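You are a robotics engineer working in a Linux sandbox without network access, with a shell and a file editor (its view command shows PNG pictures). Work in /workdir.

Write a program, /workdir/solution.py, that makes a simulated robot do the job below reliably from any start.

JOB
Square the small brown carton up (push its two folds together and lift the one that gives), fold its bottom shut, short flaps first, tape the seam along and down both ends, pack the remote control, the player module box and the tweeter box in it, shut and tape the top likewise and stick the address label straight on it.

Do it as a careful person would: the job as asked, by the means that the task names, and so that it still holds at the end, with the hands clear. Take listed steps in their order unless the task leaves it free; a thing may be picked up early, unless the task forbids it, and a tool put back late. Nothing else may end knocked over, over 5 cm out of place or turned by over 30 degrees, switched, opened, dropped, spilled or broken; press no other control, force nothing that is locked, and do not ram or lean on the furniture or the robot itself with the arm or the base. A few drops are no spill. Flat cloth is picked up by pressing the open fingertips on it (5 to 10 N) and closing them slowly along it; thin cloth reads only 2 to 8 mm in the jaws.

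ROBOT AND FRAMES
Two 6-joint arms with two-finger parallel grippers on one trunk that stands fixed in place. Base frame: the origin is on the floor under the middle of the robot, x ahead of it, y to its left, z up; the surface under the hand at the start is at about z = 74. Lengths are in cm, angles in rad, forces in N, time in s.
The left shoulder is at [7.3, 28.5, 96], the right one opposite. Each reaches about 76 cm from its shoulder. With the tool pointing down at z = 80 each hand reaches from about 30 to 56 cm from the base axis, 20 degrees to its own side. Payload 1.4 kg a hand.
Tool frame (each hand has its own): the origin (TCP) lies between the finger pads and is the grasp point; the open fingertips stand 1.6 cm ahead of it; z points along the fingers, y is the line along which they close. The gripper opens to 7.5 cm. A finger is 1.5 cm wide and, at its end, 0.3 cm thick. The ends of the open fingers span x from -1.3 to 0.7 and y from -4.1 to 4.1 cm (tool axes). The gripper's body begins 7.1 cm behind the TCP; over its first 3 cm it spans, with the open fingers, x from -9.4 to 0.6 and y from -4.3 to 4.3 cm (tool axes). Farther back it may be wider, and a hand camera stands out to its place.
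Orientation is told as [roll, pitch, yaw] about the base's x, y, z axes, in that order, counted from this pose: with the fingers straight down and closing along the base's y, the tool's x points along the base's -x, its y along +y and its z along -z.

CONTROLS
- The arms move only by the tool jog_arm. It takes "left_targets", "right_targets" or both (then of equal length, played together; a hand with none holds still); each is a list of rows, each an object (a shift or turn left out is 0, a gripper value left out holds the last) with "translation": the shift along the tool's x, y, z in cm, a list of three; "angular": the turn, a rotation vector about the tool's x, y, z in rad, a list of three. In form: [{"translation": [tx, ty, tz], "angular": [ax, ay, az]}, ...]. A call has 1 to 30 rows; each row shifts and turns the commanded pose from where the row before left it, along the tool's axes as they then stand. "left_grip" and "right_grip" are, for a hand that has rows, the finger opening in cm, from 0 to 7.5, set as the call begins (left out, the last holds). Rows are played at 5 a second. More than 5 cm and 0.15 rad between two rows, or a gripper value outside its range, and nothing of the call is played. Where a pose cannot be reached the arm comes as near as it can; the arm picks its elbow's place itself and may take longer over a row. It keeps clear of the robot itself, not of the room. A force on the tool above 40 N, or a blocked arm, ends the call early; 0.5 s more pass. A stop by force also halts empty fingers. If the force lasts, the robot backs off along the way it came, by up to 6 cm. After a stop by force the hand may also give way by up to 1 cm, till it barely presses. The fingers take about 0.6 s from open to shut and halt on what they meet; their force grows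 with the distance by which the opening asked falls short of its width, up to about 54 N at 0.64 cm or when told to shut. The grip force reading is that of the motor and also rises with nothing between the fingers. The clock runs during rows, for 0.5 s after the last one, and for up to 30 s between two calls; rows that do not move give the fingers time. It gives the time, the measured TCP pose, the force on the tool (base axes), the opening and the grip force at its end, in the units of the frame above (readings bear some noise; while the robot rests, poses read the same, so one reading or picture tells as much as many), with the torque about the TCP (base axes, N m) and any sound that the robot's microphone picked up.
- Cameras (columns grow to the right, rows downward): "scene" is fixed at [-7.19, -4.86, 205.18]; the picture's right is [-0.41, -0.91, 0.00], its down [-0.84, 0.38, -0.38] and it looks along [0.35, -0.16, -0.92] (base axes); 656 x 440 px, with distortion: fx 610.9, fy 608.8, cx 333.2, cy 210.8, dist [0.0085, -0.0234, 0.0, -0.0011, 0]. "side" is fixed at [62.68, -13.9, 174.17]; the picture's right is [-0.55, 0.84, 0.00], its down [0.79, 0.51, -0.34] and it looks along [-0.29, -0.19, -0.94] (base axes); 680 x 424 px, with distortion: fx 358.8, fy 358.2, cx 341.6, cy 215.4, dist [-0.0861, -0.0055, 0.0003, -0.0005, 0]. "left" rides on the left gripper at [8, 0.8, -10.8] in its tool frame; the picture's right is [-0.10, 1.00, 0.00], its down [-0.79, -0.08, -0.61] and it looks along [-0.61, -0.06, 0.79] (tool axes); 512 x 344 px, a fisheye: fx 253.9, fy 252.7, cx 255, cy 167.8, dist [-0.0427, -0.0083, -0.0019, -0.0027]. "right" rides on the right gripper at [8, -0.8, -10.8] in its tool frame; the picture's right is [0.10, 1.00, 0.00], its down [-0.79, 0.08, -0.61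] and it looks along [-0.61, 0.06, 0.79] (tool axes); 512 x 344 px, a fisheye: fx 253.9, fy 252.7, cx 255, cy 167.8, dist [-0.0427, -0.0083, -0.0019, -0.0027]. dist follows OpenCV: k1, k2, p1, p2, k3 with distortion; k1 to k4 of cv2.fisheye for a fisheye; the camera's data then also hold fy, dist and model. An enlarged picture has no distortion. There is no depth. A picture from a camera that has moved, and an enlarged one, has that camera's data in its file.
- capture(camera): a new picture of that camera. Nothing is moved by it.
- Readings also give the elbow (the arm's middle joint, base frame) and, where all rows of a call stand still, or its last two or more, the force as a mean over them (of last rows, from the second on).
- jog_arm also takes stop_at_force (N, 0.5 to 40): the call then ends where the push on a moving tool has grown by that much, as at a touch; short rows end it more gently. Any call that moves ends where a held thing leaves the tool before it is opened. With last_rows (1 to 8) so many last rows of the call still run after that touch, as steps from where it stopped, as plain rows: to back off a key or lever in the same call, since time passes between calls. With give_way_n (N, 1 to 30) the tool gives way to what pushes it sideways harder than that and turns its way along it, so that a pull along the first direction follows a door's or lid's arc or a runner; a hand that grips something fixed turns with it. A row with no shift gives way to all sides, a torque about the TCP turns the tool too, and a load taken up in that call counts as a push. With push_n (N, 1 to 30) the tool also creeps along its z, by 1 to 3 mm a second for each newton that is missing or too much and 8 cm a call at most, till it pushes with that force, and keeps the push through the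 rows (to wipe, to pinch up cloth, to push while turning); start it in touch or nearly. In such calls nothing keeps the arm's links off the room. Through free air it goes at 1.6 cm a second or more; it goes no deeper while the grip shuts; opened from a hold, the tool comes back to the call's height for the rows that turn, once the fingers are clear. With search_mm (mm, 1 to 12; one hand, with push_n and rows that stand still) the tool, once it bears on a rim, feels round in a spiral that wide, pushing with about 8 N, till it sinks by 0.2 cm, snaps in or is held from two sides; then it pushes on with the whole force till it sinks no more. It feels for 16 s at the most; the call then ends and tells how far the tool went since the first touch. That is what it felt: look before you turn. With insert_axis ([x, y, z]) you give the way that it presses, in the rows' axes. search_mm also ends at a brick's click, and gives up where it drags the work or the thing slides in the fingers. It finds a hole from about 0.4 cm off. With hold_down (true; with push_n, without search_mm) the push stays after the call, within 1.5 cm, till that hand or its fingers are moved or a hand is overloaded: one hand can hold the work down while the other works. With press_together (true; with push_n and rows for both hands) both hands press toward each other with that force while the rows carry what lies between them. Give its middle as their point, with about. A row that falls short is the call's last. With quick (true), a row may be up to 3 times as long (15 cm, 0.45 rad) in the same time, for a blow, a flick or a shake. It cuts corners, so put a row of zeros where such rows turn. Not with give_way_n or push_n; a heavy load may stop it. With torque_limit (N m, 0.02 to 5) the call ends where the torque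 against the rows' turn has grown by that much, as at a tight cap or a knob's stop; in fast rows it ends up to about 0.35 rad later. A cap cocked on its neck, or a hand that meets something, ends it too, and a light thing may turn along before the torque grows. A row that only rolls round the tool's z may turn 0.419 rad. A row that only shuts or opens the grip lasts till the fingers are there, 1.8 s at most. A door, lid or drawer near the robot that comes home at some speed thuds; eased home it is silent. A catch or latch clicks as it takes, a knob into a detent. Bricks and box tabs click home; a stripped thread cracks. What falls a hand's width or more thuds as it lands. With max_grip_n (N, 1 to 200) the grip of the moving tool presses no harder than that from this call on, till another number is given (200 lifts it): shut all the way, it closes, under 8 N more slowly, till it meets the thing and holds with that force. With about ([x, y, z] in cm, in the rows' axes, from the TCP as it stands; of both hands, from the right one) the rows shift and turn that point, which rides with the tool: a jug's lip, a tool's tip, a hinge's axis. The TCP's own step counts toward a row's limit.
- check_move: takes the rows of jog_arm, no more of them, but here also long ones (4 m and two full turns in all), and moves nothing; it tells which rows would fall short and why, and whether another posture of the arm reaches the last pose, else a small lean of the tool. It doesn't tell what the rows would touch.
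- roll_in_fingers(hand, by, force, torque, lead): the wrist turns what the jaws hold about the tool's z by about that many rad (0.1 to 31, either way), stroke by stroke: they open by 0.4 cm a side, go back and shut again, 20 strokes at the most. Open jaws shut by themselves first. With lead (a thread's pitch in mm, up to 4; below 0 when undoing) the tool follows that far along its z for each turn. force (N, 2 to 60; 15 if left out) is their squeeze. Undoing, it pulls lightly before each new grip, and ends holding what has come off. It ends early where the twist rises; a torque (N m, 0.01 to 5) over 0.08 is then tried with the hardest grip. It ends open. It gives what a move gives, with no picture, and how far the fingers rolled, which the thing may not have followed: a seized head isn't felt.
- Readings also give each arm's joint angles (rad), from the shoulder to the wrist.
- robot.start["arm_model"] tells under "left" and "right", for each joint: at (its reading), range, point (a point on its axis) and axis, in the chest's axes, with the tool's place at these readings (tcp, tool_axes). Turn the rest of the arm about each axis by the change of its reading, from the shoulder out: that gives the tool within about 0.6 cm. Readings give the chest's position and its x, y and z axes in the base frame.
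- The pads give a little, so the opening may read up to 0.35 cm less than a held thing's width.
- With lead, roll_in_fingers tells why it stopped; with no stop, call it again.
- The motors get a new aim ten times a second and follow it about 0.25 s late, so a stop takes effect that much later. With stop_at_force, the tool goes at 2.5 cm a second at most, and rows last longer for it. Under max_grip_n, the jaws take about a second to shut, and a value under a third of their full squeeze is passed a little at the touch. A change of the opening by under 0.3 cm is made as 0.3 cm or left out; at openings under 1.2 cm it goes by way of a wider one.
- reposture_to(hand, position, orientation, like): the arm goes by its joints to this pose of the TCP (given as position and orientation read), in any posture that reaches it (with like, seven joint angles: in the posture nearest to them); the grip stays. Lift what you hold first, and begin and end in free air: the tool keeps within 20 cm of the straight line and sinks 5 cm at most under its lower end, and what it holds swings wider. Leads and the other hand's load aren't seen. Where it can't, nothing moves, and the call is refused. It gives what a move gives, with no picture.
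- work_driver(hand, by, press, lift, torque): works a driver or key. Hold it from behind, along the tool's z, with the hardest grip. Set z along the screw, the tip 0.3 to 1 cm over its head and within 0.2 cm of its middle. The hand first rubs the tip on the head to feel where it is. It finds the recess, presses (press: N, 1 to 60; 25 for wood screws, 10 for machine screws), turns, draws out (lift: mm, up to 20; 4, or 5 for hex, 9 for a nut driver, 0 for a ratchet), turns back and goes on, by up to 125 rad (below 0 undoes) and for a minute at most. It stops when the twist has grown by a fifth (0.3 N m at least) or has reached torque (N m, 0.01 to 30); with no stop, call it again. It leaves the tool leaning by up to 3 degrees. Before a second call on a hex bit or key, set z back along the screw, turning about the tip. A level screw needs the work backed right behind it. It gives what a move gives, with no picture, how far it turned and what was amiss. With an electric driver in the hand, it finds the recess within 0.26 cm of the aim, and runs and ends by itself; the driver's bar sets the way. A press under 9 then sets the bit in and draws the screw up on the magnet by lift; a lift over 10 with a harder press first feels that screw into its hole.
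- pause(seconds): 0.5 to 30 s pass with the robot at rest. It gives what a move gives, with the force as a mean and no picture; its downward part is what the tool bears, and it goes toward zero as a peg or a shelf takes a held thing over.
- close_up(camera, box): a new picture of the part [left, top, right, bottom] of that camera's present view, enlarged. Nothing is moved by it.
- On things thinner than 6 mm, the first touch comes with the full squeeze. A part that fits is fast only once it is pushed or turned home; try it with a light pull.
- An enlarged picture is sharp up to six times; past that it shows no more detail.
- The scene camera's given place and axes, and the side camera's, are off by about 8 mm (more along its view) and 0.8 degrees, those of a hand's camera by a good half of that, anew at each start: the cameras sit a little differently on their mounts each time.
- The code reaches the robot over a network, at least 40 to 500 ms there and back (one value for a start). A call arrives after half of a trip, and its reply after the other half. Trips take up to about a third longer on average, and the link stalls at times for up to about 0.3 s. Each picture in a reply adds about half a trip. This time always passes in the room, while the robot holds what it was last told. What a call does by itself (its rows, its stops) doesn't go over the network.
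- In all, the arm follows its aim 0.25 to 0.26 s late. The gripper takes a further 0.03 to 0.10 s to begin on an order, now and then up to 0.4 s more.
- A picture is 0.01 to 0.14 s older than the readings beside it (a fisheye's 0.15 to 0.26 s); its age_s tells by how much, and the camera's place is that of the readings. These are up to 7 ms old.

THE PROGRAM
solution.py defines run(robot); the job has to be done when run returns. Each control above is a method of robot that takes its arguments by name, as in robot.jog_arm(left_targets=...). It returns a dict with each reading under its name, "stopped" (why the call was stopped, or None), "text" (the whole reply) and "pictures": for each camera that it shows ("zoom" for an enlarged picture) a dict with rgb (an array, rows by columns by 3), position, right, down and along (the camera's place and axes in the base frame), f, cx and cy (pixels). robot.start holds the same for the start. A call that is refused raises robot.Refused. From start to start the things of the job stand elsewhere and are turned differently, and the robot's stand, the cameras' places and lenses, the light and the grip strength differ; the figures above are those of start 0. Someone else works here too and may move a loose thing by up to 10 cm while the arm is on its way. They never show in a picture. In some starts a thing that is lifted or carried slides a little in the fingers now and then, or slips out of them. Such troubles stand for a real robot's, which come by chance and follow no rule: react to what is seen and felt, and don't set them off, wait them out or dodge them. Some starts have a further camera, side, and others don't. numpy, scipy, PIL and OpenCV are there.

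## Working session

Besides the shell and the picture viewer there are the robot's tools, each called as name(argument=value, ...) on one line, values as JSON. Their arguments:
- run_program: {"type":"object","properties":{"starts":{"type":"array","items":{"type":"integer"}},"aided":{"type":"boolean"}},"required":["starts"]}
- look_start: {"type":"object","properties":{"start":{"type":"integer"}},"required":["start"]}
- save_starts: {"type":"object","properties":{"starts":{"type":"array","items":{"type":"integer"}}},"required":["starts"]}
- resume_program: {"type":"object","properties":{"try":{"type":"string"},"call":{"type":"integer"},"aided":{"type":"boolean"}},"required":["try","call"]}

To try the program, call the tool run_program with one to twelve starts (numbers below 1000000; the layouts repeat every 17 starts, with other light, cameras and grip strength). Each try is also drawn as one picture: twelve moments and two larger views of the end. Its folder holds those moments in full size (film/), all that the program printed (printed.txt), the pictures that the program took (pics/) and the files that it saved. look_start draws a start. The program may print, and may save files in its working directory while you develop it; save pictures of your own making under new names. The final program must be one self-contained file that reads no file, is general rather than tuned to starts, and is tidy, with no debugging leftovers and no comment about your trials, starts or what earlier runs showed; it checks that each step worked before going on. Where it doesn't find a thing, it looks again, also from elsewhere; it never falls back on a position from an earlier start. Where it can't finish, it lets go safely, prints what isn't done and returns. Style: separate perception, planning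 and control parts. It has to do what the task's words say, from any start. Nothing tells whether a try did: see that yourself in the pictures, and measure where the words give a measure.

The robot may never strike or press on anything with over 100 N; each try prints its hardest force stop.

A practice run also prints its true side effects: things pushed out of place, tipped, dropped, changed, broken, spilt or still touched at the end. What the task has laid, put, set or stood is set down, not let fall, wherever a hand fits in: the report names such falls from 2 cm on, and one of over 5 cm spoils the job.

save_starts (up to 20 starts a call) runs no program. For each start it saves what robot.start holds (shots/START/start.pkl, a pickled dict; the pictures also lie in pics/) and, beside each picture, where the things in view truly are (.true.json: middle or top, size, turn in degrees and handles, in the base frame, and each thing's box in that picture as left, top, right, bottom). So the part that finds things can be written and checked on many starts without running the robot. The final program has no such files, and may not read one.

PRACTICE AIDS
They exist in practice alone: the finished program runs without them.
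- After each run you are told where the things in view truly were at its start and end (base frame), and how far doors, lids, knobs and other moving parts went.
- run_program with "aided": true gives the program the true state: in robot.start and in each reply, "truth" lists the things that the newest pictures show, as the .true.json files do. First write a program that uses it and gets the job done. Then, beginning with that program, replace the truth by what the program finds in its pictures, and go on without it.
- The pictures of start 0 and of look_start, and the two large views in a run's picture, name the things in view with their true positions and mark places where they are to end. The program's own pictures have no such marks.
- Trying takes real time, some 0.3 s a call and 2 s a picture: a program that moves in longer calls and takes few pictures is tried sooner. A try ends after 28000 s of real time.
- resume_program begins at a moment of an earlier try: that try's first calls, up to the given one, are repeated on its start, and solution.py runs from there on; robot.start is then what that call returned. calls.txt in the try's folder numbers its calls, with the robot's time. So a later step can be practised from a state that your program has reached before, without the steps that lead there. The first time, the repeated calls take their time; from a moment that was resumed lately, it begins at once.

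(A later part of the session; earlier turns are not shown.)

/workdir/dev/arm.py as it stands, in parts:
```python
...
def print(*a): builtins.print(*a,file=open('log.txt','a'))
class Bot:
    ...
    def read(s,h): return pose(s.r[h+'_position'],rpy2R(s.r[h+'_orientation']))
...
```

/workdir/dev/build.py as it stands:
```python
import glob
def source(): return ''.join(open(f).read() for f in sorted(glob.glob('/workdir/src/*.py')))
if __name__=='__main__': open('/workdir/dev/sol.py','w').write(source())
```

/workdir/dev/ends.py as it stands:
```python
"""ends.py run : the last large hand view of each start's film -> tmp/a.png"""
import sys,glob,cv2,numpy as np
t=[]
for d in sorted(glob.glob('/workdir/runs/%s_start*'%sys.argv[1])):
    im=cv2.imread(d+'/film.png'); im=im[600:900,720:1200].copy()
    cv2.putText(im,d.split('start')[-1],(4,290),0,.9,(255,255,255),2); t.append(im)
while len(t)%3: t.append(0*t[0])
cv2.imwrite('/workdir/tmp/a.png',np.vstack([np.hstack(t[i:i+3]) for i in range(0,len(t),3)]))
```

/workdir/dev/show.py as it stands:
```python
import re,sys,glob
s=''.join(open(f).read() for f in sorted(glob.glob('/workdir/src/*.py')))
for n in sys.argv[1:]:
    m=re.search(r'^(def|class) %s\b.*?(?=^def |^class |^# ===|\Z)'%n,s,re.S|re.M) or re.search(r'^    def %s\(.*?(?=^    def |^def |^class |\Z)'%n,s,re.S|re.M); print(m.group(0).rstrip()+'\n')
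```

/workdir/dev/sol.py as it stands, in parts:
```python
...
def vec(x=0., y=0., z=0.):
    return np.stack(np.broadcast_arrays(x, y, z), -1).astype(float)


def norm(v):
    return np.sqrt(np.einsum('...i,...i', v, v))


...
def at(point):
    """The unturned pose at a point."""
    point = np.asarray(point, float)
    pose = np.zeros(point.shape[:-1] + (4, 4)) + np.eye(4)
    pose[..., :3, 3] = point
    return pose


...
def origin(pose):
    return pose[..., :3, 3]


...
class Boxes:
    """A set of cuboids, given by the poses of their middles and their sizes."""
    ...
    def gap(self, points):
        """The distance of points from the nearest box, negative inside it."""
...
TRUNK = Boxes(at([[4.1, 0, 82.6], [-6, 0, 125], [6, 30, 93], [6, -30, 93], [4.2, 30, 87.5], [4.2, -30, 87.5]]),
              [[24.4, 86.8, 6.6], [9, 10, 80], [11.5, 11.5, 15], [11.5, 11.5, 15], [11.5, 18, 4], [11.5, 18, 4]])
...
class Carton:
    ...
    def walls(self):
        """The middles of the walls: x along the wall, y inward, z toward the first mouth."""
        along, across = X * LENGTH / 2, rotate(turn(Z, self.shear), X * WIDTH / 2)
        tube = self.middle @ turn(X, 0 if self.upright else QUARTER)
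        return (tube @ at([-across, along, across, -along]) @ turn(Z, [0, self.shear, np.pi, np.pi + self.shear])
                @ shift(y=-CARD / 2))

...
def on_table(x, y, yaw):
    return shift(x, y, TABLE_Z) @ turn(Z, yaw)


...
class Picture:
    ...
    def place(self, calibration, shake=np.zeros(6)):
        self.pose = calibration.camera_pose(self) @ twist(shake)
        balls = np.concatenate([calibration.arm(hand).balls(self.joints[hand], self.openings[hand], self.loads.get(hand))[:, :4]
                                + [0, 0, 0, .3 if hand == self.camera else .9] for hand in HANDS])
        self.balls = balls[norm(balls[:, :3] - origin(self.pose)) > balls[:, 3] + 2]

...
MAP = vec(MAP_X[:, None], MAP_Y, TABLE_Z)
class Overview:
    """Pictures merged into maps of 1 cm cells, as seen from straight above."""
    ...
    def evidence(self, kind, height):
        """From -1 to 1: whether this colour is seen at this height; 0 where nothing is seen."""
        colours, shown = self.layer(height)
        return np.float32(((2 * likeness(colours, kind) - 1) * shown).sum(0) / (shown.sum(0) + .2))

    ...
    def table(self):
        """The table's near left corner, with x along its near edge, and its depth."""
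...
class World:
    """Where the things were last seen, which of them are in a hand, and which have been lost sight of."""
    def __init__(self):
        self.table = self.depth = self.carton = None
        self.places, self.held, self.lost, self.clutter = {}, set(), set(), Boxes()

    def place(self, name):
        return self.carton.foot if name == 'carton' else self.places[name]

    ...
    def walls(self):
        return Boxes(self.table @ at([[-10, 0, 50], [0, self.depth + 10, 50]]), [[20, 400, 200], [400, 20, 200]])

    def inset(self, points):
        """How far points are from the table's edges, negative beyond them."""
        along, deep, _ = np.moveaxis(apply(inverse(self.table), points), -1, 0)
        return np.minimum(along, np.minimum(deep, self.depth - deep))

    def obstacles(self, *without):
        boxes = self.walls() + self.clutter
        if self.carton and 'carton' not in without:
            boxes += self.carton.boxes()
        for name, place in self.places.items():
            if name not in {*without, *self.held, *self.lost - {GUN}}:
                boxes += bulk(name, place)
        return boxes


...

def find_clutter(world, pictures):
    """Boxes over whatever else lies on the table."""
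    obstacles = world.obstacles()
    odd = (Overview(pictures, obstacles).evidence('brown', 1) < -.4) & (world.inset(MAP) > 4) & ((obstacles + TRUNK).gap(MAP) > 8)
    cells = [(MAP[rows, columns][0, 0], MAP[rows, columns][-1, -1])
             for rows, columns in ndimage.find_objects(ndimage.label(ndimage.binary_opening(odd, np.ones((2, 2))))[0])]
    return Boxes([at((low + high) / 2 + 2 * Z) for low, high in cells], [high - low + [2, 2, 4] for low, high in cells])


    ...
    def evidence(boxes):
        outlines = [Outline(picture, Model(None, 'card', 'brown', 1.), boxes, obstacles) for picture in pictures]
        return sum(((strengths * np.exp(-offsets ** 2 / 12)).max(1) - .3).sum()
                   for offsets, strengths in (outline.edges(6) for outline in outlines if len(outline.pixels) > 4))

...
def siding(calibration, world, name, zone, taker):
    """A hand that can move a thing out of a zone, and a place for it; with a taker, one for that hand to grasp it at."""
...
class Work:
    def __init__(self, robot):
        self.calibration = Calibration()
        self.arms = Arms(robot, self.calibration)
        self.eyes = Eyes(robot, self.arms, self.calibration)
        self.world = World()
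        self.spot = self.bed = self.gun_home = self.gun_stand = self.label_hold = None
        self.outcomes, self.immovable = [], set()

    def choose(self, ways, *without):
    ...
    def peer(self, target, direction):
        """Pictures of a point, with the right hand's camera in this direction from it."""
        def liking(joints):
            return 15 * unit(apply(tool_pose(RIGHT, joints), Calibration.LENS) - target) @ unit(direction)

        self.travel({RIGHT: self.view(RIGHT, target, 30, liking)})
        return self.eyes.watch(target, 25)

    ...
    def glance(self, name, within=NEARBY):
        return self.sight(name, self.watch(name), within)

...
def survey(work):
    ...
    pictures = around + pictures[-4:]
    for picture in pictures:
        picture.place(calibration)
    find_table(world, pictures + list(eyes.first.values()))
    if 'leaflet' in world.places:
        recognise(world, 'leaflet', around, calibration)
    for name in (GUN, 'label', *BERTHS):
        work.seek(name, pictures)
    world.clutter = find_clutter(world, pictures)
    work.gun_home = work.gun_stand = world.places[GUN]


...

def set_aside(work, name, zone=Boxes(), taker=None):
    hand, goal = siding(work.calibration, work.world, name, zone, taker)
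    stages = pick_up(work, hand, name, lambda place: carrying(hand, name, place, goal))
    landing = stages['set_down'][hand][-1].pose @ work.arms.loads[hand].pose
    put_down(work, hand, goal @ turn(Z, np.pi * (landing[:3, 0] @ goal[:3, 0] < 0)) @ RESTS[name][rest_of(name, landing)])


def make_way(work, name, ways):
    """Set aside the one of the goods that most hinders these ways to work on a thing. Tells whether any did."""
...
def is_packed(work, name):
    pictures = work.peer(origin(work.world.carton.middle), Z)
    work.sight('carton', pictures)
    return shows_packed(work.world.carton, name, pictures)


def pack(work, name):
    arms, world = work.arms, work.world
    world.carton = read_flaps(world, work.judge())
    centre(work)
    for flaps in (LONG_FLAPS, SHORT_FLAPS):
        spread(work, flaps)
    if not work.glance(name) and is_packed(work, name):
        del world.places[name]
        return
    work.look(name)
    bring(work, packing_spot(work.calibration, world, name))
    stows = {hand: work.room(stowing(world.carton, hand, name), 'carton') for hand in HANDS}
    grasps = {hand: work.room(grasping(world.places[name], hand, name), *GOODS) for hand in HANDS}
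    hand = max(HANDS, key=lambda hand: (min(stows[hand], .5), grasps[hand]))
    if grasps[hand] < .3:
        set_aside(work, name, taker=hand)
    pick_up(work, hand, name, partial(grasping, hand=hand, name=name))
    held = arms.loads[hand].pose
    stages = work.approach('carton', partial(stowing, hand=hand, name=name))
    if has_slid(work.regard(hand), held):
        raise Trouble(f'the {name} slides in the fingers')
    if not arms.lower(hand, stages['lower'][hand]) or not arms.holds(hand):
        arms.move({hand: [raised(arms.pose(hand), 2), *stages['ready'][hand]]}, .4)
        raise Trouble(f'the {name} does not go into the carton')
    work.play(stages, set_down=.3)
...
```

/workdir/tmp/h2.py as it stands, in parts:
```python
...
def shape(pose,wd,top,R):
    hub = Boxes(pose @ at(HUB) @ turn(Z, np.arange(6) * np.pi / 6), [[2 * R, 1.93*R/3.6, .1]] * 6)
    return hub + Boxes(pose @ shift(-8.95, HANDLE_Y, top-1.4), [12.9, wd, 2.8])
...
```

```bash
cd /workdir; python3 - <<'E'
import glob
def sub(a,b):
    hits=[f for f in glob.glob('src/*.py') if a in open(f).read()]
    assert len(hits)==1 and open(hits[0]).read().count(a)==1,(a,hits)
    s=open(hits[0]).read(); open(hits[0],'w').write(s.replace(a,b))
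sub('''def find_clutter(world, pictures):
    """Boxes over whatever else lies on the table."""
    obstacles = world.obstacles()
    odd = (Overview(pictures, obstacles).evidence('brown', 1) < -.4) & (world.inset(MAP) > 4) & ((obstacles + TRUNK).gap(MAP) > 8)
''','''def find_clutter(world, pictures):
    """Put boxes over whatever else lies on those parts of the table that had not been seen yet."""
    obstacles = world.obstacles('clutter')
    bare = Overview(pictures, obstacles).evidence('brown', 1)
    odd = world.unseen & (bare < -.4) & (obstacles.gap(MAP) > 2)
    world.unseen &= bare == 0
''')
sub('''    return Boxes([at((low + high) / 2 + 2 * Z) for low, high in cells], [high - low + [2, 2, 4] for low, high in cells])''',
'''    world.clutter += Boxes([at((low + high) / 2 + 2 * Z) for low, high in cells], [high - low + [2, 2, 4] for low, high in cells])''')
sub('''    world.clutter = find_clutter(world, pictures)
''','''    world.unseen = (world.inset(MAP) > 4) & ((world.obstacles() + TRUNK).gap(MAP) > 8)
    find_clutter(world, pictures)
''')
sub("        self.table = self.depth = self.carton = None\n","        self.table = self.depth = self.carton = self.unseen = None\n")
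sub("        boxes = self.walls() + self.clutter\n","        boxes = self.walls() if 'clutter' in without else self.walls() + self.clutter\n")
sub('''def set_aside(work, name, zone=Boxes(), taker=None):
    hand, goal = siding(work.calibration, work.world, name, zone, taker)
''','''def set_aside(work, name, zone=Boxes(), taker=None):
    """Carry a thing to a free place. A place that has not been seen yet is looked at first."""
    for looks_left in (3, 2, 1, 0):
        hand, goal = siding(work.calibration, work.world, name, zone, taker)
        if not looks_left or work.world.unseen[norm(MAP - origin(goal)) < 8].mean() < .08:
            break
        find_clutter(work.world, work.peer(origin(goal), Z))
''')
sub("        self.outcomes, self.immovable = [], set()\n","        self.outcomes, self.immovable, self.fetched = [], set(), set()\n")
sub("    if not work.glance(name) and is_packed(work, name):\n","    if not work.glance(name) and name in work.fetched and is_packed(work, name):\n")
sub("    if grasps[hand] < .3:\n        set_aside(work, name, taker=hand)\n","    work.fetched.add(name)\n    if grasps[hand] < .3:\n        set_aside(work, name, taker=hand)\n")
E
python3 dev/build.py; diff tmp/sol_v4.py dev/sol.py | wc -l; python3 dev/show.py Boxes | head -22; python3 tmp/unused.py
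cat > tmp/tc.py <<'E'
import sys; sys.path.insert(0,'/workdir/dev')
import numpy as np, sol
from sol import *
w=World(); w.table=on_table(30,40,-2.); w.depth=60
w.unseen=(w.inset(MAP)>4)&((w.obstacles()+TRUNK).gap(MAP)>8); print(w.unseen.sum(), origin(on_table(1,2,0)), MAP[0,0])
class P:
    def __init__(s,c,m): s.colours=np.full((10,10,3),c,np.float32); s.m=m
    def project(s,p): return np.full(p.shape[:-1]+(2,),5.)
    def shows(s,p,o): return s.m(p)
find_clutter(w,[P(0,lambda p:p[...,1]>-60)]); print(w.unseen.sum(), len(w.clutter.poses) if hasattr(w.clutter,'poses') else vars(w.clutter))
find_clutter(w,[P(-1,lambda p:norm((p-[10,-75,0])[...,:2])<4)]); print(w.unseen.sum(), {k:np.shape(v) for k,v in vars(w.clutter).items()}, w.obstacles().gap(vec(10,-75,75)[None]), w.obstacles('clutter').gap(vec(10,-75,75)[None]))
print(w.unseen[norm(MAP-origin(on_table(10,-75,0)))<8].mean())
E
python3 tmp/tc.py; python3 dev/show.py zoom
```

```text
46
class Boxes:
    """A set of cuboids, given by the poses of their middles and their sizes."""

    def __init__(self, poses=(), sizes=()):
        self.poses = np.reshape(poses, (-1, 4, 4))
        self.sizes = np.reshape(sizes, (-1, 3)).astype(float)

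    def __add__(self, other):
        return Boxes(np.concatenate([self.poses, other.poses]), np.concatenate([self.sizes, other.sizes]))

    def without(self, *numbers):
        return Boxes(np.delete(self.poses, numbers, 0), np.delete(self.sizes, numbers, 0))

    def rim_points(self, step=.25):
        """Points along the upper and lower edges of the boxes, this share of their length apart."""
        steps = vec(*grid(span(-.5, .5, step), span(-.5, .5, .5), [-.5, .5]))
        return apply(self.poses[:, None], self.sizes[:, None] * steps).reshape(-1, 3)

    def gap(self, points):
        """The distance of points from the nearest box, negative inside it."""
        flat = np.ascontiguousarray(np.reshape(points, (-1, 3)).T, np.float32)
        nearest = np.full(flat.shape[1], 99, np.float32)
unused ['_', 'run']
dups []
attrs []
match ['score']
undefined set()
long lines [201, 244, 444, 445, 479, 532, 540, 542, 545, 591, 602, 636, 737, 741, 742, 749, 757, 776, 824, 838, 844, 848, 860, 863, 934, 940, 957, 959, 987, 992, 1048, 1052, 1076, 1080, 1082, 1086, 1101, 1134, 1168, 1175, 1179, 1213, 1218, 1220, 1225, 1239, 1267, 1324, 1329, 1371, 1372, 1373, 1423, 1425, 1490, 1522, 1543, 1550, 1590, 1591, 1595, 1600, 1604, 1608, 1614, 1624, 1626, 1643, 1644, 1649, 1687, 1691, 1696, 1700, 1714, 1716, 1732, 1754, 1760, 1762, 1774, 1775, 1791, 1794, 1828, 1841, 1843, 1872, 1887, 1889, 1890, 1895, 1896, 1901, 1923, 1924, 1946, 1982, 1983, 1993, 2023, 2107, 2110, 2111, 2140, 2152, 2162, 2172, 2203, 2225, 2338, 2345, 2397, 2445, 2446, 2454, 2462, 2474, 2519, 2545, 2549, 2583, 2594, 2597, 2609, 2612, 2629, 2631, 2690, 2705, 2762, 2829, 2836, 2847, 2895, 2898, 2919, 3020, 3029, 3030, 3158, 3203, 3305]
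885         trials = centre + 1.2 * np.random.default_rng(0).normal(size=(1500, len(ways))) @ ways
886         changes = np.vstack([changes, trials[np.argsort(-merit(trials, blur, len(slopes) // 200 + 1))[:10]]])
951         trial = Calibration(errors)
952         tool = trial.arm(hand).pose(picture.joints[hand])
953         return picture.project(apply(picture.pose @ inverse(trial.camera_pose(picture)) @ tool, fingers))
1144     trials = list(states)
1151             trials += [replace(state.placed(guess), yaw=yaw) for yaw in headings]
1152     return best(map(from_afar, trials))
1204         trials = np.r_[carton.flaps[flap], angles]
1205         scores = [evidence(carton.folded({flap: angle}).boxes()) for angle in trials] - 2 * (trials != trials[0])
1206         carton = carton.folded({flap: trials[np.argmax(scores - np.minimum(30 * abs(trials - trials[0]), 12))]})
2043 def footprint(calibration, ways, numbers):
2841     set_aside(work, hindrance, footprint(work.calibration, ways, numbers) + work_zone(work.spot))
3394             print(f'Stopped because {trouble}. Not done: ' + '; '.join(what for what, _ in STEPS[number:]) + '.')
5406 [ 1.  2. 74.] [ -20. -100.   74.]
2069 0
2024 {'poses': (1, 4, 4), 'sizes': (1, 3)} [-1.] [30.32906]
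0.7668393782383419
    def zoom(self, point, radius):
        """Enlarged pictures of what the fixed cameras see around a point."""
        pictures = []
        for camera in self.fixed:
            whole = self.first[camera]
            half = radius * whole.focal / norm(point - origin(whole.pose))
            box = np.clip(whole.project(point) + [-half, half], 0, whole.valid.shape[::-1]).astype(int)
            if np.min(box[1] - box[0]) >= 20:
                pictures.append(self._picture(camera, self.robot.close_up(camera=camera, box=box.ravel().tolist())['pictures']['zoom']))
        return pictures
```

```bash
cd /workdir; cp dev/sol.py solution.py; cp dev/sol.py tmp/sol_v5.py; python3 -c "import solution"; python3 dev/ends.py 088; cp tmp/a.png tmp/ends088.png
```

```text
(no output)
```

run_program(starts=[413,424,425,426,427,428,429,430,431,432,433])

```text
start 413: the program ran to its end; ended at 1709 s after 1004 calls; force stops 0; side effects: none; picture: runs/089_start413/film.png
truly, at the start (base frame, cm): remote control middle [47.7, -1.6, 74.9], turned 30.0 degrees; small brown carton inside top [29.1, -7.1, 81.3], turned -149.0 degrees; player module box middle [47.4, 18.5, 75.4], turned -122.0 degrees; tweeter box middle [51.8, 6.7, 75.8], turned -21.0 degrees; address label middle [66.7, 1.8, 81.5], turned -153.0 degrees; small brown carton left top flap middle [38.0, -16.0, 74.8], turned to 0.0 degrees (shut 90.0, open 0.0); small brown carton front top flap middle [35.6, -17.8, 74.2], turned to 0.0 degrees (shut 90.0, open 0.0); small brown carton left wall middle [33.9, -9.1, 74.8], turned to 2.0 degrees (shut 90.0, open 0.0); small brown carton back top flap middle [23.7, -25.1, 75.1], turned to 0.0 degrees (shut 90.0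, open 0.0); small brown carton left bottom flap middle [29.7, -2.3, 74.8], turned to 0.0 degrees (shut 90.0, open 0.0); small brown carton back wall middle [19.3, -17.9, 75.1], turned to 178.0 degrees (shut 90.0, open 0.0); small brown carton front bottom flap middle [27.0, -3.5, 74.2], turned to 0.0 degrees (shut 90.0, open 0.0); carton leaflet middle [50.0, -35.8, 87.3], turned -128.0 degrees; small brown carton back bottom flap middle [15.0, -10.7, 75.1], turned to 0.0 degrees (shut 90.0, open 0.0); label feeder middle [68.2, -1.1, 77.7], turned -153.0 degrees
truly, at the end (base frame, cm): small brown carton middle [44.9, -8.6, 79.0], turned -87.0 degrees; address label middle [40.7, -9.0, 84.0], turned 179.0 degrees; small brown carton back top flap middle [34.1, -9.2, 83.8], turned to 90.3 degrees (shut 90.0, open 0.0); small brown carton right top flap middle [38.0, -15.6, 83.4], turned to 90.0 degrees (shut 90.0, open 0.0); small brown carton front top flap middle [41.3, -8.8, 83.8], turned to 90.3 degrees (shut 90.0, open 0.0); small brown carton back wall middle [30.5, -9.4, 79.0], turned to 90.6 degrees (shut 90.0, open 0.0); small brown carton left top flap middle [37.4, -2.4, 83.4], turned to 90.0 degrees (shut 90.0, open 0.0); small brown carton right wall middle [38.2, -19.2, 79.0], turned to 89.4 degrees (shut 90.0, open 0.0); small brown carton left wall middle [37.2, 1.2, 79.0], turned to 89.4 degrees (shut 90.0, open 0.0); carton leaflet middle [50.0, -35.8, 87.3], turned -128.0 degrees
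truly, parts that move: small brown carton left top flap turns from 90 (shut) to 0 (open) degrees: 0 at the start, 0 to 113 on the way, 90 at the end; small brown carton front top flap turns from 90 (shut) to 0 (open) degrees: 0 at the start, -0.2 to 90.4 on the way, 90.3 at the end; small brown carton left wall turns from 90 (shut) to 0 (open) degrees: 2 at the start, 2 to 135 on the way, 89.4 at the end; small brown carton back top flap turns from 90 (shut) to 0 (open) degrees: 0 at the start, -13.4 to 90.4 on the way, 90.3 at the end; small brown carton left bottom flap turns from 90 (shut) to 0 (open) degrees: 0 at the start, 0 to 127.4 on the way, 89.7 at the end; small brown carton back wall turns from 90 (shut) to 0 (open) degrees: 178 at the start, 45 to 178 on the way, 90.6 at the end; small brown carton front bottom flap turns from 90 (shut) to 0 (open) degrees: 0 at the start, -0.9 to 90.4 on the way, 90 at the end; small brown carton back bottom flap turns from 90 (shut) to 0 (open) degrees: 0 at the start, -11.5 to 90.3 on the way, 90 at the end

start 424: the program ran to its end; ended at 1502 s after 1004 calls; force stops 0; side effects: none; picture: runs/089_start424/film.png
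truly, at the start (base frame, cm): small brown carton middle [37.8, -23.3, 74.2], turned -136.0 degrees; remote control middle [40.1, -1.9, 74.9], turned 40.0 degrees; small brown carton inside top [34.9, -20.3, 81.3], turned -136.0 degrees; player module box middle [53.9, 10.1, 75.4], turned 80.0 degrees; tweeter box middle [48.0, 0.9, 75.8], turned 153.0 degrees; address label middle [60.7, -3.6, 81.5], turned -117.0 degrees; small brown carton front top flap middle [43.6, -29.3, 74.2], turned to 0.0 degrees (shut 90.0, open 0.0); small brown carton left top flap middle [45.5, -26.9, 74.8], turned to 0.0 degrees (shut 90.0, open 0.0); carton leaflet middle [51.7, -44.9, 87.3], turned -139.0 degrees; small brown carton left wall middle [39.9, -21.2, 74.8], turned to 2.0 degrees (shut 90.0, open 0.0); small brown carton back top flap middle [33.6, -39.1, 75.1], turned to 0.0 degrees (shut 90.0, open 0.0); small brown carton back wall middle [27.8, -33.1, 75.1], turned to 178.0 degrees (shut 90.0, open 0.0); small brown carton left bottom flap middle [34.4, -15.5, 74.8], turned to 0.0 degrees (shut 90.0, open 0.0); small brown carton front bottom flap middle [31.9, -17.3, 74.2], turned to 0.0 degrees (shut 90.0, open 0.0); small brown carton back bottom flap middle [21.9, -27.1, 75.1], turned to 0.0 degrees (shut 90.0, open 0.0); label feeder middle [63.6, -5.1, 77.7], turned -117.0 degrees
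truly, at the end (base frame, cm): small brown carton middle [47.1, -14.0, 79.0], turned -93.0 degrees; address label middle [36.5, -13.5, 84.0], turned 178.0 degrees; small brown carton back top flap middle [36.3, -14.0, 83.8], turned to 90.3 degrees (shut 90.0, open 0.0); small brown carton right top flap middle [39.4, -20.5, 83.4], turned to 90.0 degrees (shut 90.0, open 0.0); small brown carton front top flap middle [43.5, -13.8, 83.8], turned to 90.3 degrees (shut 90.0, open 0.0); small brown carton back wall middle [32.7, -13.8, 79.0], turned to 92.2 degrees (shut 90.0, open 0.0); small brown carton left top flap middle [40.4, -7.3, 83.4], turned to 90.0 degrees (shut 90.0, open 0.0); small brown carton right wall middle [39.4, -24.1, 79.0], turned to 87.8 degrees (shut 90.0, open 0.0); small brown carton back bottom flap middle [36.3, -14.0, 74.2], turned to 90.0 degrees (shut 90.0, open 0.0); small brown carton left wall middle [40.4, -3.7, 79.0], turned to 87.8 degrees (shut 90.0, open 0.0); carton leaflet middle [51.7, -44.9, 87.3], turned -139.0 degrees; label feeder middle [63.6, -5.1, 77.7], turned -117.0 degrees
truly, parts that move: small brown carton front top flap turns from 90 (shut) to 0 (open) degrees: 0 at the start, -0.5 to 90.3 on the way, 90.3 at the end; small brown carton left top flap turns from 90 (shut) to 0 (open) degrees: 0 at the start, 0 to 120.8 on the way, 90 at the end; small brown carton left wall turns from 90 (shut) to 0 (open) degrees: 2 at the start, 2 to 135 on the way, 87.8 at the end; small brown carton back top flap turns from 90 (shut) to 0 (open) degrees: 0 at the start, -12.2 to 90.4 on the way, 90.3 at the end; small brown carton back wall turns from 90 (shut) to 0 (open) degrees: 178 at the start, 45 to 178 on the way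, 92.2 at the end; small brown carton left bottom flap turns from 90 (shut) to 0 (open) degrees: 0 at the start, 0 to 130.2 on the way, 89.7 at the end; small brown carton front bottom flap turns from 90 (shut) to 0 (open) degrees: 0 at the start, -1.8 to 90.4 on the way, 90 at the end; small brown carton back bottom flap turns from 90 (shut) to 0 (open) degrees: 0 at the start, -12.6 to 90.4 on the way, 90 at the end

start 425: the program ran to its end; ended at 1334 s after 927 calls; force stops 1, the hardest at 40 N; side effects: none; picture: runs/089_start425/film.png
truly, at the start (base frame, cm): remote control middle [52.7, -26.6, 74.9], turned 166.0 degrees; small brown carton inside top [25.0, -18.8, 81.3], turned -108.0 degrees; player module box middle [52.0, -10.0, 75.4], turned 14.0 degrees; tweeter box middle [40.9, -7.2, 75.8], turned -176.0 degrees; address label middle [69.0, -8.2, 81.5], turned -141.0 degrees; small brown carton back top flap middle [32.6, -36.0, 75.1], turned to 0.0 degrees (shut 90.0, open 0.0); small brown carton right top flap middle [31.3, -38.7, 74.4], turned to -0.0 degrees (shut 90.0, open 0.0); small brown carton back wall middle [24.6, -33.4, 75.1], turned to 178.0 degrees (shut 90.0, open 0.0); small brown carton front top flap middle [36.9, -22.7, 74.2], turned to 0.0 degrees (shut 90.0, open 0.0); small brown carton right wall middle [23.7, -36.2, 74.4], turned to 2.0 degrees (shut 90.0, open 0.0); small brown carton left bottom flap middle [22.3, -14.7, 74.8], turned to 0.0 degrees (shut 90.0, open 0.0); small brown carton left top flap middle [37.5, -19.7, 74.8], turned to 0.0 degrees (shut 90.0, open 0.0); small brown carton left wall middle [29.9, -17.2, 74.8], turned to 2.0 degrees (shut 90.0, open 0.0);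 small brown carton front bottom flap middle [21.0, -17.5, 74.2], turned to 0.0 degrees (shut 90.0, open 0.0); small brown carton back bottom flap middle [16.6, -30.7, 75.1], turned to 0.0 degrees (shut 90.0, open 0.0); small brown carton right bottom flap middle [16.1, -33.7, 74.4], turned to -0.0 degrees (shut 90.0, open 0.0)
truly, at the end (base frame, cm): small brown carton middle [47.0, -18.3, 79.0], turned -96.0 degrees; address label middle [43.2, -18.2, 84.0], turned 173.0 degrees; small brown carton back top flap middle [36.3, -17.1, 83.8], turned to 90.3 degrees (shut 90.0, open 0.0); small brown carton right top flap middle [39.1, -24.1, 83.4], turned to 90.0 degrees (shut 90.0, open 0.0); small brown carton front top flap middle [43.4, -17.9, 83.8], turned to 90.3 degrees (shut 90.0, open 0.0); small brown carton back wall middle [32.7, -16.7, 79.0], turned to 90.1 degrees (shut 90.0, open 0.0); small brown carton left top flap middle [40.6, -11.0, 83.4], turned to 90.0 degrees (shut 90.0, open 0.0); small brown carton right wall middle [38.7, -27.7, 79.0], turned to 89.9 degrees (shut 90.0, open 0.0); small brown carton left wall middle [41.0, -7.4, 79.0], turned to 89.9 degrees (shut 90.0, open 0.0); red tape gun middle [17.5, -55.4, 76.9], turned -17.0 degrees; carton leaflet middle [56.1, -52.1, 87.3], turned -128.0 degrees
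truly, parts that move: small brown carton back top flap turns from 90 (shut) to 0 (open) degrees: 0 at the start, -12.4 to 90.4 on the way, 90.3 at the end; small brown carton right top flap turns from 90 (shut) to 0 (open) degrees: -0 at the start, -0.1 to 115.3 on the way, 90 at the end; small brown carton back wall turns from 90 (shut) to 0 (open) degrees: 178 at the start, 45 to 178 on the way, 90.1 at the end; small brown carton front top flap turns from 90 (shut) to 0 (open) degrees: 0 at the start, -0.6 to 90.4 on the way, 90.3 at the end; small brown carton right wall turns from 90 (shut) to 0 (open) degrees: 2 at the start, 2 to 135 on the way, 89.9 at the end; small brown carton left bottom flap turns from 90 (shut) to 0 (open) degrees: 0 at the start, 0 to 125.9 on the way, 89.7 at the end; small brown carton left top flap turns from 90 (shut) to 0 (open) degrees: 0 at the start, 0 to 117.2 on the way, 90 at the end; small brown carton left wall turns from 90 (shut) to 0 (open) degrees: 2 at the start, 2 to 135 on the way, 89.9 at the end

start 426: the program ran to its end; ended at 1537 s after 920 calls; force stops 0; side effects: none; picture: runs/089_start426/film.png
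truly, at the start (base frame, cm): remote control middle [50.0, -16.0, 74.9], turned -176.0 degrees; small brown carton inside top [29.7, -10.9, 81.3], turned -137.0 degrees; player module box middle [51.9, 10.0, 75.4], turned -178.0 degrees; tweeter box middle [55.0, -4.6, 75.8], turned 89.0 degrees; address label middle [65.9, -10.6, 81.5], turned -131.0 degrees; small brown carton left bottom flap middle [29.4, -6.1, 74.8], turned to 0.0 degrees (shut 90.0, open 0.0); small brown carton front bottom flap middle [26.9, -7.8, 74.2], turned to 0.0 degrees (shut 90.0, open 0.0); small brown carton left wall middle [34.8, -11.9, 74.8], turned to 2.0 degrees (shut 90.0, open 0.0); small brown carton back wall middle [22.4, -23.5, 75.1], turned to 178.0 degrees (shut 90.0, open 0.0); small brown carton back top flap middle [28.1, -29.6, 75.1], turned to 0.0 degrees (shut 90.0, open 0.0); small brown carton back bottom flap middle [16.7, -17.4, 75.1], turned to 0.0 degrees (shut 90.0, open 0.0); small brown carton front top flap middle [38.3, -20.1, 74.2], turned to 0.0 degrees (shut 90.0, open 0.0); small brown carton left top flap middle [40.3, -17.7, 74.8], turned to 0.0 degrees (shut 90.0, open 0.0); carton leaflet middle [52.9, -49.6, 87.3], turned -133.0 degrees
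truly, at the end (base frame, cm): small brown carton middle [47.0, -14.0, 79.0], turned -93.0 degrees; address label middle [36.3, -13.3, 84.0], turned 179.0 degrees; small brown carton back top flap middle [36.2, -13.5, 83.8], turned to 90.3 degrees (shut 90.0, open 0.0); small brown carton right top flap middle [39.4, -20.2, 83.4], turned to 90.0 degrees (shut 90.0, open 0.0); small brown carton front top flap middle [43.4, -13.8, 83.8], turned to 90.3 degrees (shut 90.0, open 0.0); small brown carton back wall middle [32.6, -13.3, 79.0], turned to 90.2 degrees (shut 90.0, open 0.0); small brown carton left top flap middle [40.1, -7.0, 83.4], turned to 90.0 degrees (shut 90.0, open 0.0); small brown carton right wall middle [39.2, -23.8, 79.0], turned to 89.8 degrees (shut 90.0, open 0.0); small brown carton left wall middle [40.3, -3.5, 79.0], turned to 89.8 degrees (shut 90.0, open 0.0); carton leaflet middle [52.9, -49.6, 87.3], turned -133.0 degrees
truly, parts that move: small brown carton left bottom flap turns from 90 (shut) to 0 (open) degrees: 0 at the start, 0 to 122.3 on the way, 89.7 at the end; small brown carton front bottom flap turns from 90 (shut) to 0 (open) degrees: 0 at the start, -1.4 to 90.3 on the way, 90 at the end; small brown carton left wall turns from 90 (shut) to 0 (open) degrees: 2 at the start, 2 to 135 on the way, 89.8 at the end; small brown carton back wall turns from 90 (shut) to 0 (open) degrees: 178 at the start, 45 to 178 on the way, 90.2 at the end; small brown carton back top flap turns from 90 (shut) to 0 (open) degrees: 0 at the start, -12.3 to 90.3 on the way, 90.3 at the end; small brown carton back bottom flap turns from 90 (shut) to 0 (open) degrees: 0 at the start, -10.3 to 90.4 on the way, 90 at the end; small brown carton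 front top flap turns from 90 (shut) to 0 (open) degrees: 0 at the start, -1.5 to 90.3 on the way, 90.3 at the end; small brown carton left top flap turns from 90 (shut) to 0 (open) degrees: 0 at the start, 0 to 113.8 on the way, 90 at the end

start 427: the program ran to its end; ended at 2135 s after 1271 calls; force stops 0; side effects: none; picture: runs/089_start427/film.png
truly, at the start (base frame, cm): small brown carton middle [25.4, 3.5, 74.2], turned -82.0 degrees; remote control middle [48.9, 15.4, 74.9], turned 88.0 degrees; small brown carton inside top [21.2, 2.8, 81.3], turned -82.0 degrees; player module box middle [38.6, 40.5, 75.4], turned 109.0 degrees; tweeter box middle [31.4, 21.9, 75.8], turned 38.0 degrees; address label middle [48.4, 37.5, 81.5], turned -86.0 degrees; small brown carton left wall middle [25.0, 6.4, 74.8], turned to 2.0 degrees (shut 90.0, open 0.0); small brown carton left top flap middle [32.9, 7.6, 74.8], turned to 0.0 degrees (shut 90.0, open 0.0); small brown carton front top flap middle [33.7, 4.7, 74.2], turned to 0.0 degrees (shut 90.0, open 0.0); small brown carton left bottom flap middle [17.1, 5.3, 74.8], turned to 0.0 degrees (shut 90.0, open 0.0); small brown carton front bottom flap middle [17.1, 2.2, 74.2], turned to 0.0 degrees (shut 90.0, open 0.0); small brown carton back wall middle [27.4, -10.4, 75.1], turned to 178.0 degrees (shut 90.0, open 0.0); small brown carton back top flap middle [35.7, -9.2, 75.1], turned to 0.0 degrees (shut 90.0, open 0.0); small brown carton back bottom flap middle [19.2, -11.6, 75.1], turned to 0.0 degrees (shut 90.0, open 0.0); label feeder middle [51.7, 37.7, 77.7], turned -86.0 degrees; red tape gun middle [35.4, -36.9, 76.9], turned 6.0 degrees
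truly, at the end (base frame, cm): small brown carton middle [47.1, -13.8, 79.0], turned -91.0 degrees; address label middle [36.7, -13.6, 84.0], turned 179.0 degrees; small brown carton back top flap middle [36.3, -13.7, 83.8], turned to 90.3 degrees (shut 90.0, open 0.0); small brown carton right top flap middle [39.9, -20.4, 83.4], turned to 90.0 degrees (shut 90.0, open 0.0); small brown carton front top flap middle [43.6, -13.8, 83.8], turned to 90.3 degrees (shut 90.0, open 0.0); small brown carton back wall middle [32.8, -13.7, 79.0], turned to 90.3 degrees (shut 90.0, open 0.0); small brown carton left top flap middle [40.0, -7.1, 83.4], turned to 90.0 degrees (shut 90.0, open 0.0); small brown carton right wall middle [39.8, -23.9, 79.0], turned to 89.7 degrees (shut 90.0, open 0.0); small brown carton left wall middle [40.0, -3.6, 79.0], turned to 89.7 degrees (shut 90.0, open 0.0); red tape gun middle [24.0, -47.1, 76.9], turned 32.0 degrees; carton leaflet middle [68.9, -9.2, 87.3], turned -97.0 degrees
truly, parts that move: small brown carton left wall turns from 90 (shut) to 0 (open) degrees: 2 at the start, 2 to 135 on the way, 89.7 at the end; small brown carton left top flap turns from 90 (shut) to 0 (open) degrees: 0 at the start, 0 to 115.9 on the way, 90 at the end; small brown carton front top flap turns from 90 (shut) to 0 (open) degrees: 0 at the start, -0.4 to 90.4 on the way, 90.3 at the end; small brown carton left bottom flap turns from 90 (shut) to 0 (open) degrees: 0 at the start, 0 to 120.7 on the way, 89.7 at the end; small brown carton front bottom flap turns from 90 (shut) to 0 (open) degrees: 0 at the start, -0.7 to 90.4 on the way, 90 at the end; small brown carton back wall turns from 90 (shut) to 0 (open) degrees: 178 at the start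, 45 to 178 on the way, 90.3 at the end; small brown carton back top flap turns from 90 (shut) to 0 (open) degrees: 0 at the start, -12.6 to 90.4 on the way, 90.3 at the end; small brown carton back bottom flap turns from 90 (shut) to 0 (open) degrees: 0 at the start, -13 to 90.4 on the way, 90 at the end

start 428: the program ran to its end; ended at 1636 s after 971 calls; force stops 0; side effects: none; picture: runs/089_start428/film.png
truly, at the start (base frame, cm): small brown carton middle [31.3, -29.7, 74.2], turned -128.0 degrees; remote control middle [50.2, -2.2, 74.9], turned 154.0 degrees; small brown carton inside top [28.0, -27.2, 81.3], turned -128.0 degrees; player module box middle [51.5, -24.2, 75.4], turned -39.0 degrees; tweeter box middle [37.8, -10.9, 75.8], turned -35.0 degrees; address label middle [62.4, -16.9, 81.5], turned -120.0 degrees; small brown carton left top flap middle [39.5, -32.2, 74.8], turned to 0.0 degrees (shut 90.0, open 0.0); small brown carton front top flap middle [37.9, -34.8, 74.2], turned to 0.0 degrees (shut 90.0, open 0.0); small brown carton left wall middle [33.1, -27.3, 74.8], turned to 2.0 degrees (shut 90.0, open 0.0); small brown carton back top flap middle [29.4, -45.9, 75.1], turned to 0.0 degrees (shut 90.0, open 0.0); small brown carton back wall middle [22.8, -40.8, 75.1], turned to 178.0 degrees (shut 90.0, open 0.0); small brown carton left bottom flap middle [26.8, -22.5, 74.8], turned to 0.0 degrees (shut 90.0, open 0.0); small brown carton front bottom flap middle [24.6, -24.6, 74.2], turned to 0.0 degrees (shut 90.0, open 0.0); small brown carton right top flap middle [27.2, -48.1, 74.4], turned to -0.0 degrees (shut 90.0, open 0.0); small brown carton right wall middle [20.9, -43.2, 74.4],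 turned to 2.0 degrees (shut 90.0, open 0.0); small brown carton back bottom flap middle [16.1, -35.7, 75.1], turned to 0.0 degrees (shut 90.0, open 0.0)
truly, at the end (base frame, cm): small brown carton middle [42.9, -25.3, 79.0], turned -96.0 degrees; address label middle [39.4, -24.8, 84.0], turned 175.0 degrees; small brown carton back top flap middle [32.2, -24.3, 83.8], turned to 90.3 degrees (shut 90.0, open 0.0); small brown carton right top flap middle [35.0, -31.2, 83.4], turned to 90.0 degrees (shut 90.0, open 0.0); small brown carton front top flap middle [39.4, -24.9, 83.8], turned to 90.3 degrees (shut 90.0, open 0.0); small brown carton back wall middle [28.6, -23.9, 79.0], turned to 90.9 degrees (shut 90.0, open 0.0); small brown carton left top flap middle [36.5, -18.0, 83.4], turned to 90.0 degrees (shut 90.0, open 0.0); small brown carton right wall middle [34.7, -34.7, 79.0], turned to 89.1 degrees (shut 90.0, open 0.0); small brown carton left wall middle [36.9, -14.5, 79.0], turned to 89.1 degrees (shut 90.0, open 0.0); small brown carton back bottom flap middle [32.2, -24.3, 74.2], turned to 90.0 degrees (shut 90.0, open 0.0); small brown carton front bottom flap middle [39.4, -24.9, 74.2], turned to 90.0 degrees (shut 90.0, open 0.0)
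truly, parts that move: small brown carton left top flap turns from 90 (shut) to 0 (open) degrees: 0 at the start, 0 to 113.5 on the way, 90 at the end; small brown carton front top flap turns from 90 (shut) to 0 (open) degrees: 0 at the start, -0.9 to 90.4 on the way, 90.3 at the end; small brown carton left wall turns from 90 (shut) to 0 (open) degrees: 2 at the start, 2 to 135 on the way, 89.1 at the end; small brown carton back top flap turns from 90 (shut) to 0 (open) degrees: 0 at the start, -9.9 to 90.3 on the way, 90.3 at the end; small brown carton back wall turns from 90 (shut) to 0 (open) degrees: 178 at the start, 45 to 178 on the way, 90.9 at the end; small brown carton left bottom flap turns from 90 (shut) to 0 (open) degrees: 0 at the start, 0 to 125.3 on the way, 89.7 at the end; small brown carton front bottom flap turns from 90 (shut) to 0 (open) degrees: 0 at the start, -0.6 to 90.4 on the way, 90 at the end; small brown carton right top flap turns from 90 (shut) to 0 (open) degrees: -0 at the start, -0 to 106.7 on the way, 90 at the end

start 429: the program ran to its end; ended at 1716 s after 1143 calls; force stops 0; side effects: none; picture: runs/089_start429/film.png
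truly, at the start (base frame, cm): small brown carton middle [39.6, -22.9, 74.2], turned -128.0 degrees; remote control middle [50.0, 3.1, 74.9], turned -156.0 degrees; small brown carton inside top [36.3, -20.4, 81.3], turned -128.0 degrees; player module box middle [59.2, 7.9, 75.4], turned -39.0 degrees; tweeter box middle [36.0, -0.9, 75.8], turned -93.0 degrees; address label middle [64.8, -4.7, 81.5], turned -103.0 degrees; small brown carton back bottom flap middle [24.5, -28.9, 75.1], turned to 0.0 degrees (shut 90.0, open 0.0); small brown carton back wall middle [31.1, -34.0, 75.1], turned to 178.0 degrees (shut 90.0, open 0.0); small brown carton right bottom flap middle [22.9, -31.5, 74.4], turned to -0.0 degrees (shut 90.0, open 0.0); small brown carton front bottom flap middle [33.0, -17.8, 74.2], turned to 0.0 degrees (shut 90.0, open 0.0); small brown carton left bottom flap middle [35.2, -15.7, 74.8], turned to 0.0 degrees (shut 90.0, open 0.0); small brown carton left wall middle [41.5, -20.6, 74.8], turned to 2.0 degrees (shut 90.0, open 0.0); small brown carton back top flap middle [37.8, -39.1, 75.1], turned to 0.0 degrees (shut 90.0, open 0.0); small brown carton front top flap middle [46.3, -28.1, 74.2], turned to 0.0 degrees (shut 90.0, open 0.0); small brown carton left top flap middle [47.8, -25.4, 74.8], turned to 0.0 degrees (shut 90.0, open 0.0); carton leaflet middle [58.2, -46.1, 87.3], turned -136.0 degrees
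truly, at the end (base frame, cm): small brown carton middle [45.2, -19.8, 79.0], turned -92.0 degrees; address label middle [34.7, -19.3, 84.0], turned 179.0 degrees; small brown carton back top flap middle [34.3, -19.9, 83.8], turned to 90.3 degrees (shut 90.0, open 0.0); small brown carton right top flap middle [37.7, -26.4, 83.4], turned to 90.0 degrees (shut 90.0, open 0.0); small brown carton front top flap middle [41.6, -19.7, 83.8], turned to 90.3 degrees (shut 90.0, open 0.0); small brown carton back wall middle [30.8, -19.8, 79.0], turned to 91.6 degrees (shut 90.0, open 0.0); small brown carton left top flap middle [38.2, -13.2, 83.4], turned to 90.0 degrees (shut 90.0, open 0.0); small brown carton right wall middle [37.7, -30.0, 79.0], turned to 88.4 degrees (shut 90.0, open 0.0); small brown carton left wall middle [38.2, -9.6, 79.0], turned to 88.4 degrees (shut 90.0, open 0.0); carton leaflet middle [58.2, -46.1, 87.3], turned -136.0 degrees; red tape gun middle [12.4, -55.5, 76.9], turned -2.0 degrees
truly, parts that move: small brown carton back bottom flap turns from 90 (shut) to 0 (open) degrees: 0 at the start, -10.3 to 90.4 on the way, 90 at the end; small brown carton back wall turns from 90 (shut) to 0 (open) degrees: 178 at the start, 45 to 178 on the way, 91.6 at the end; small brown carton right bottom flap turns from 90 (shut) to 0 (open) degrees: -0 at the start, -0.3 to 118.5 on the way, 89.7 at the end; small brown carton front bottom flap turns from 90 (shut) to 0 (open) degrees: 0 at the start, -0.6 to 90.3 on the way, 90 at the end; small brown carton left bottom flap turns from 90 (shut) to 0 (open) degrees: 0 at the start, 0 to 131.3 on the way, 89.7 at the end; small brown carton left wall turns from 90 (shut) to 0 (open) degrees: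 2 at the start, 2 to 135 on the way, 88.4 at the end; small brown carton back top flap turns from 90 (shut) to 0 (open) degrees: 0 at the start, -12 to 90.4 on the way, 90.3 at the end; small brown carton front top flap turns from 90 (shut) to 0 (open) degrees: 0 at the start, -0.7 to 90.4 on the way, 90.3 at the end

start 430: the program ran to its end; ended at 1364 s after 967 calls; force stops 0; side effects: none; picture: runs/089_start430/film.png
truly, at the start (base frame, cm): remote control middle [47.7, -1.6, 74.9], turned 30.0 degrees; small brown carton inside top [29.1, -7.1, 81.3], turned -149.0 degrees; player module box middle [47.4, 18.5, 75.4], turned -122.0 degrees; tweeter box middle [51.8, 6.7, 75.8], turned -21.0 degrees; address label middle [66.7, 1.8, 81.5], turned -153.0 degrees; small brown carton left wall middle [33.9, -9.1, 74.8], turned to 2.0 degrees (shut 90.0, open 0.0); small brown carton left top flap middle [38.0, -16.0, 74.8], turned to 0.0 degrees (shut 90.0, open 0.0); small brown carton front top flap middle [35.6, -17.8, 74.2], turned to 0.0 degrees (shut 90.0, open 0.0); small brown carton left bottom flap middle [29.7, -2.3, 74.8], turned to 0.0 degrees (shut 90.0, open 0.0); small brown carton back wall middle [19.3, -17.9, 75.1], turned to 178.0 degrees (shut 90.0, open 0.0); small brown carton front bottom flap middle [27.0, -3.5, 74.2], turned to 0.0 degrees (shut 90.0, open 0.0); small brown carton back top flap middle [23.7, -25.1, 75.1], turned to 0.0 degrees (shut 90.0, open 0.0); small brown carton back bottom flap middle [15.0, -10.7, 75.1], turned to 0.0 degrees (shut 90.0, open 0.0); carton leaflet middle [50.0, -35.8, 87.3], turned -128.0 degrees; label feeder middle [68.2, -1.1, 77.7], turned -153.0 degrees
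truly, at the end (base frame, cm): small brown carton middle [45.0, -9.5, 79.0], turned -89.0 degrees; address label middle [33.9, -9.5, 84.0], turned -179.0 degrees; small brown carton back top flap middle [34.2, -9.9, 83.8], turned to 90.3 degrees (shut 90.0, open 0.0); small brown carton right top flap middle [38.0, -16.4, 83.4], turned to 90.0 degrees (shut 90.0, open 0.0); small brown carton front top flap middle [41.4, -9.6, 83.8], turned to 90.3 degrees (shut 90.0, open 0.0); small brown carton back wall middle [30.6, -9.9, 79.0], turned to 90.4 degrees (shut 90.0, open 0.0); small brown carton left top flap middle [37.7, -3.1, 83.4], turned to 90.0 degrees (shut 90.0, open 0.0); small brown carton right wall middle [38.0, -19.9, 79.0], turned to 89.6 degrees (shut 90.0, open 0.0); small brown carton left wall middle [37.6, 0.4, 79.0], turned to 89.6 degrees (shut 90.0, open 0.0); carton leaflet middle [50.0, -35.8, 87.3], turned -128.0 degrees
truly, parts that move: small brown carton left wall turns from 90 (shut) to 0 (open) degrees: 2 at the start, 2 to 135 on the way, 89.6 at the end; small brown carton left top flap turns from 90 (shut) to 0 (open) degrees: 0 at the start, 0 to 120 on the way, 90 at the end; small brown carton front top flap turns from 90 (shut) to 0 (open) degrees: 0 at the start, -0.2 to 90.4 on the way, 90.3 at the end; small brown carton left bottom flap turns from 90 (shut) to 0 (open) degrees: 0 at the start, 0 to 125.1 on the way, 89.7 at the end; small brown carton back wall turns from 90 (shut) to 0 (open) degrees: 178 at the start, 45 to 178 on the way, 90.4 at the end; small brown carton front bottom flap turns from 90 (shut) to 0 (open) degrees: 0 at the start, -1.3 to 90.4 on the way, 90 at the end; small brown carton back top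 flap turns from 90 (shut) to 0 (open) degrees: 0 at the start, -12.6 to 90.4 on the way, 90.3 at the end; small brown carton back bottom flap turns from 90 (shut) to 0 (open) degrees: 0 at the start, -11.6 to 90.4 on the way, 90 at the end

start 431: the program ran to its end; ended at 2144 s after 1317 calls; force stops 1, the hardest at 40 N; side effects: none; picture: runs/089_start431/film.png
truly, at the start (base frame, cm): small brown carton middle [45.6, -33.5, 74.2], turned -144.0 degrees; remote control middle [55.9, -9.8, 74.9], turned -47.0 degrees; small brown carton inside top [43.1, -30.1, 81.3], turned -144.0 degrees; player module box middle [51.8, -1.0, 75.4], turned 76.0 degrees; tweeter box middle [69.8, -5.8, 75.8], turned -41.0 degrees; address label middle [60.3, -17.1, 81.5], turned -156.0 degrees; small brown carton back bottom flap middle [29.3, -34.8, 75.1], turned to 0.0 degrees (shut 90.0, open 0.0); small brown carton right bottom flap middle [27.1, -36.9, 74.4], turned to -0.0 degrees (shut 90.0, open 0.0); small brown carton back wall middle [34.2, -41.7, 75.1], turned to 178.0 degrees (shut 90.0, open 0.0); small brown carton front bottom flap middle [40.7, -26.7, 74.2], turned to 0.0 degrees (shut 90.0, open 0.0); small brown carton left bottom flap middle [43.4, -25.3, 74.8], turned to 0.0 degrees (shut 90.0, open 0.0); small brown carton back top flap middle [39.0, -48.5, 75.1], turned to 0.0 degrees (shut 90.0, open 0.0); small brown carton left wall middle [48.0, -31.8, 74.8], turned to 2.0 degrees (shut 90.0, open 0.0); small brown carton front top flap middle [50.4, -40.3, 74.2], turned to 0.0 degrees (shut 90.0, open 0.0); small brown carton left top flap middle [52.7, -38.3, 74.8], turned to 0.0 degrees (shut 90.0, open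 0.0); red tape gun middle [9.7, -53.8, 76.9], turned -66.0 degrees
truly, at the end (base frame, cm): small brown carton middle [45.2, -23.2, 79.0], turned -98.0 degrees; address label middle [35.0, -21.5, 84.0], turned 174.0 degrees; small brown carton back top flap middle [34.5, -21.7, 83.8], turned to 90.3 degrees (shut 90.0, open 0.0); small brown carton right top flap middle [37.2, -28.8, 83.4], turned to 90.0 degrees (shut 90.0, open 0.0); small brown carton front top flap middle [41.7, -22.7, 83.8], turned to 90.2 degrees (shut 90.0, open 0.0); small brown carton back wall middle [31.0, -21.3, 79.0], turned to 90.2 degrees (shut 90.0, open 0.0); small brown carton left top flap middle [39.0, -15.7, 83.4], turned to 90.0 degrees (shut 90.0, open 0.0); small brown carton right wall middle [36.7, -32.3, 79.0], turned to 89.8 degrees (shut 90.0, open 0.0); small brown carton left wall middle [39.5, -12.1, 79.0], turned to 89.8 degrees (shut 90.0, open 0.0); label feeder middle [61.6, -20.1, 77.7], turned -156.0 degrees; red tape gun middle [17.8, -58.3, 76.9], turned -11.0 degrees
truly, parts that move: small brown carton back bottom flap turns from 90 (shut) to 0 (open) degrees: 0 at the start, -10.3 to 90.3 on the way, 90 at the end; small brown carton right bottom flap turns from 90 (shut) to 0 (open) degrees: -0 at the start, -0.9 to 116.7 on the way, 89.7 at the end; small brown carton back wall turns from 90 (shut) to 0 (open) degrees: 178 at the start, 45 to 178 on the way, 90.2 at the end; small brown carton front bottom flap turns from 90 (shut) to 0 (open) degrees: 0 at the start, -0.7 to 90.4 on the way, 90 at the end; small brown carton left bottom flap turns from 90 (shut) to 0 (open) degrees: 0 at the start, 0 to 125.5 on the way, 89.7 at the end; small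 brown carton back top flap turns from 90 (shut) to 0 (open) degrees: 0 at the start, -10.5 to 90.4 on the way, 90.3 at the end; small brown carton left wall turns from 90 (shut) to 0 (open) degrees: 2 at the start, 2 to 135 on the way, 89.8 at the end; small brown carton front top flap turns from 90 (shut) to 0 (open) degrees: 0 at the start, -1.7 to 90.3 on the way, 90.2 at the end

start 432: the program ran to its end; ended at 1773 s after 1249 calls; force stops 0; side effects: none; picture: runs/089_start432/film.png
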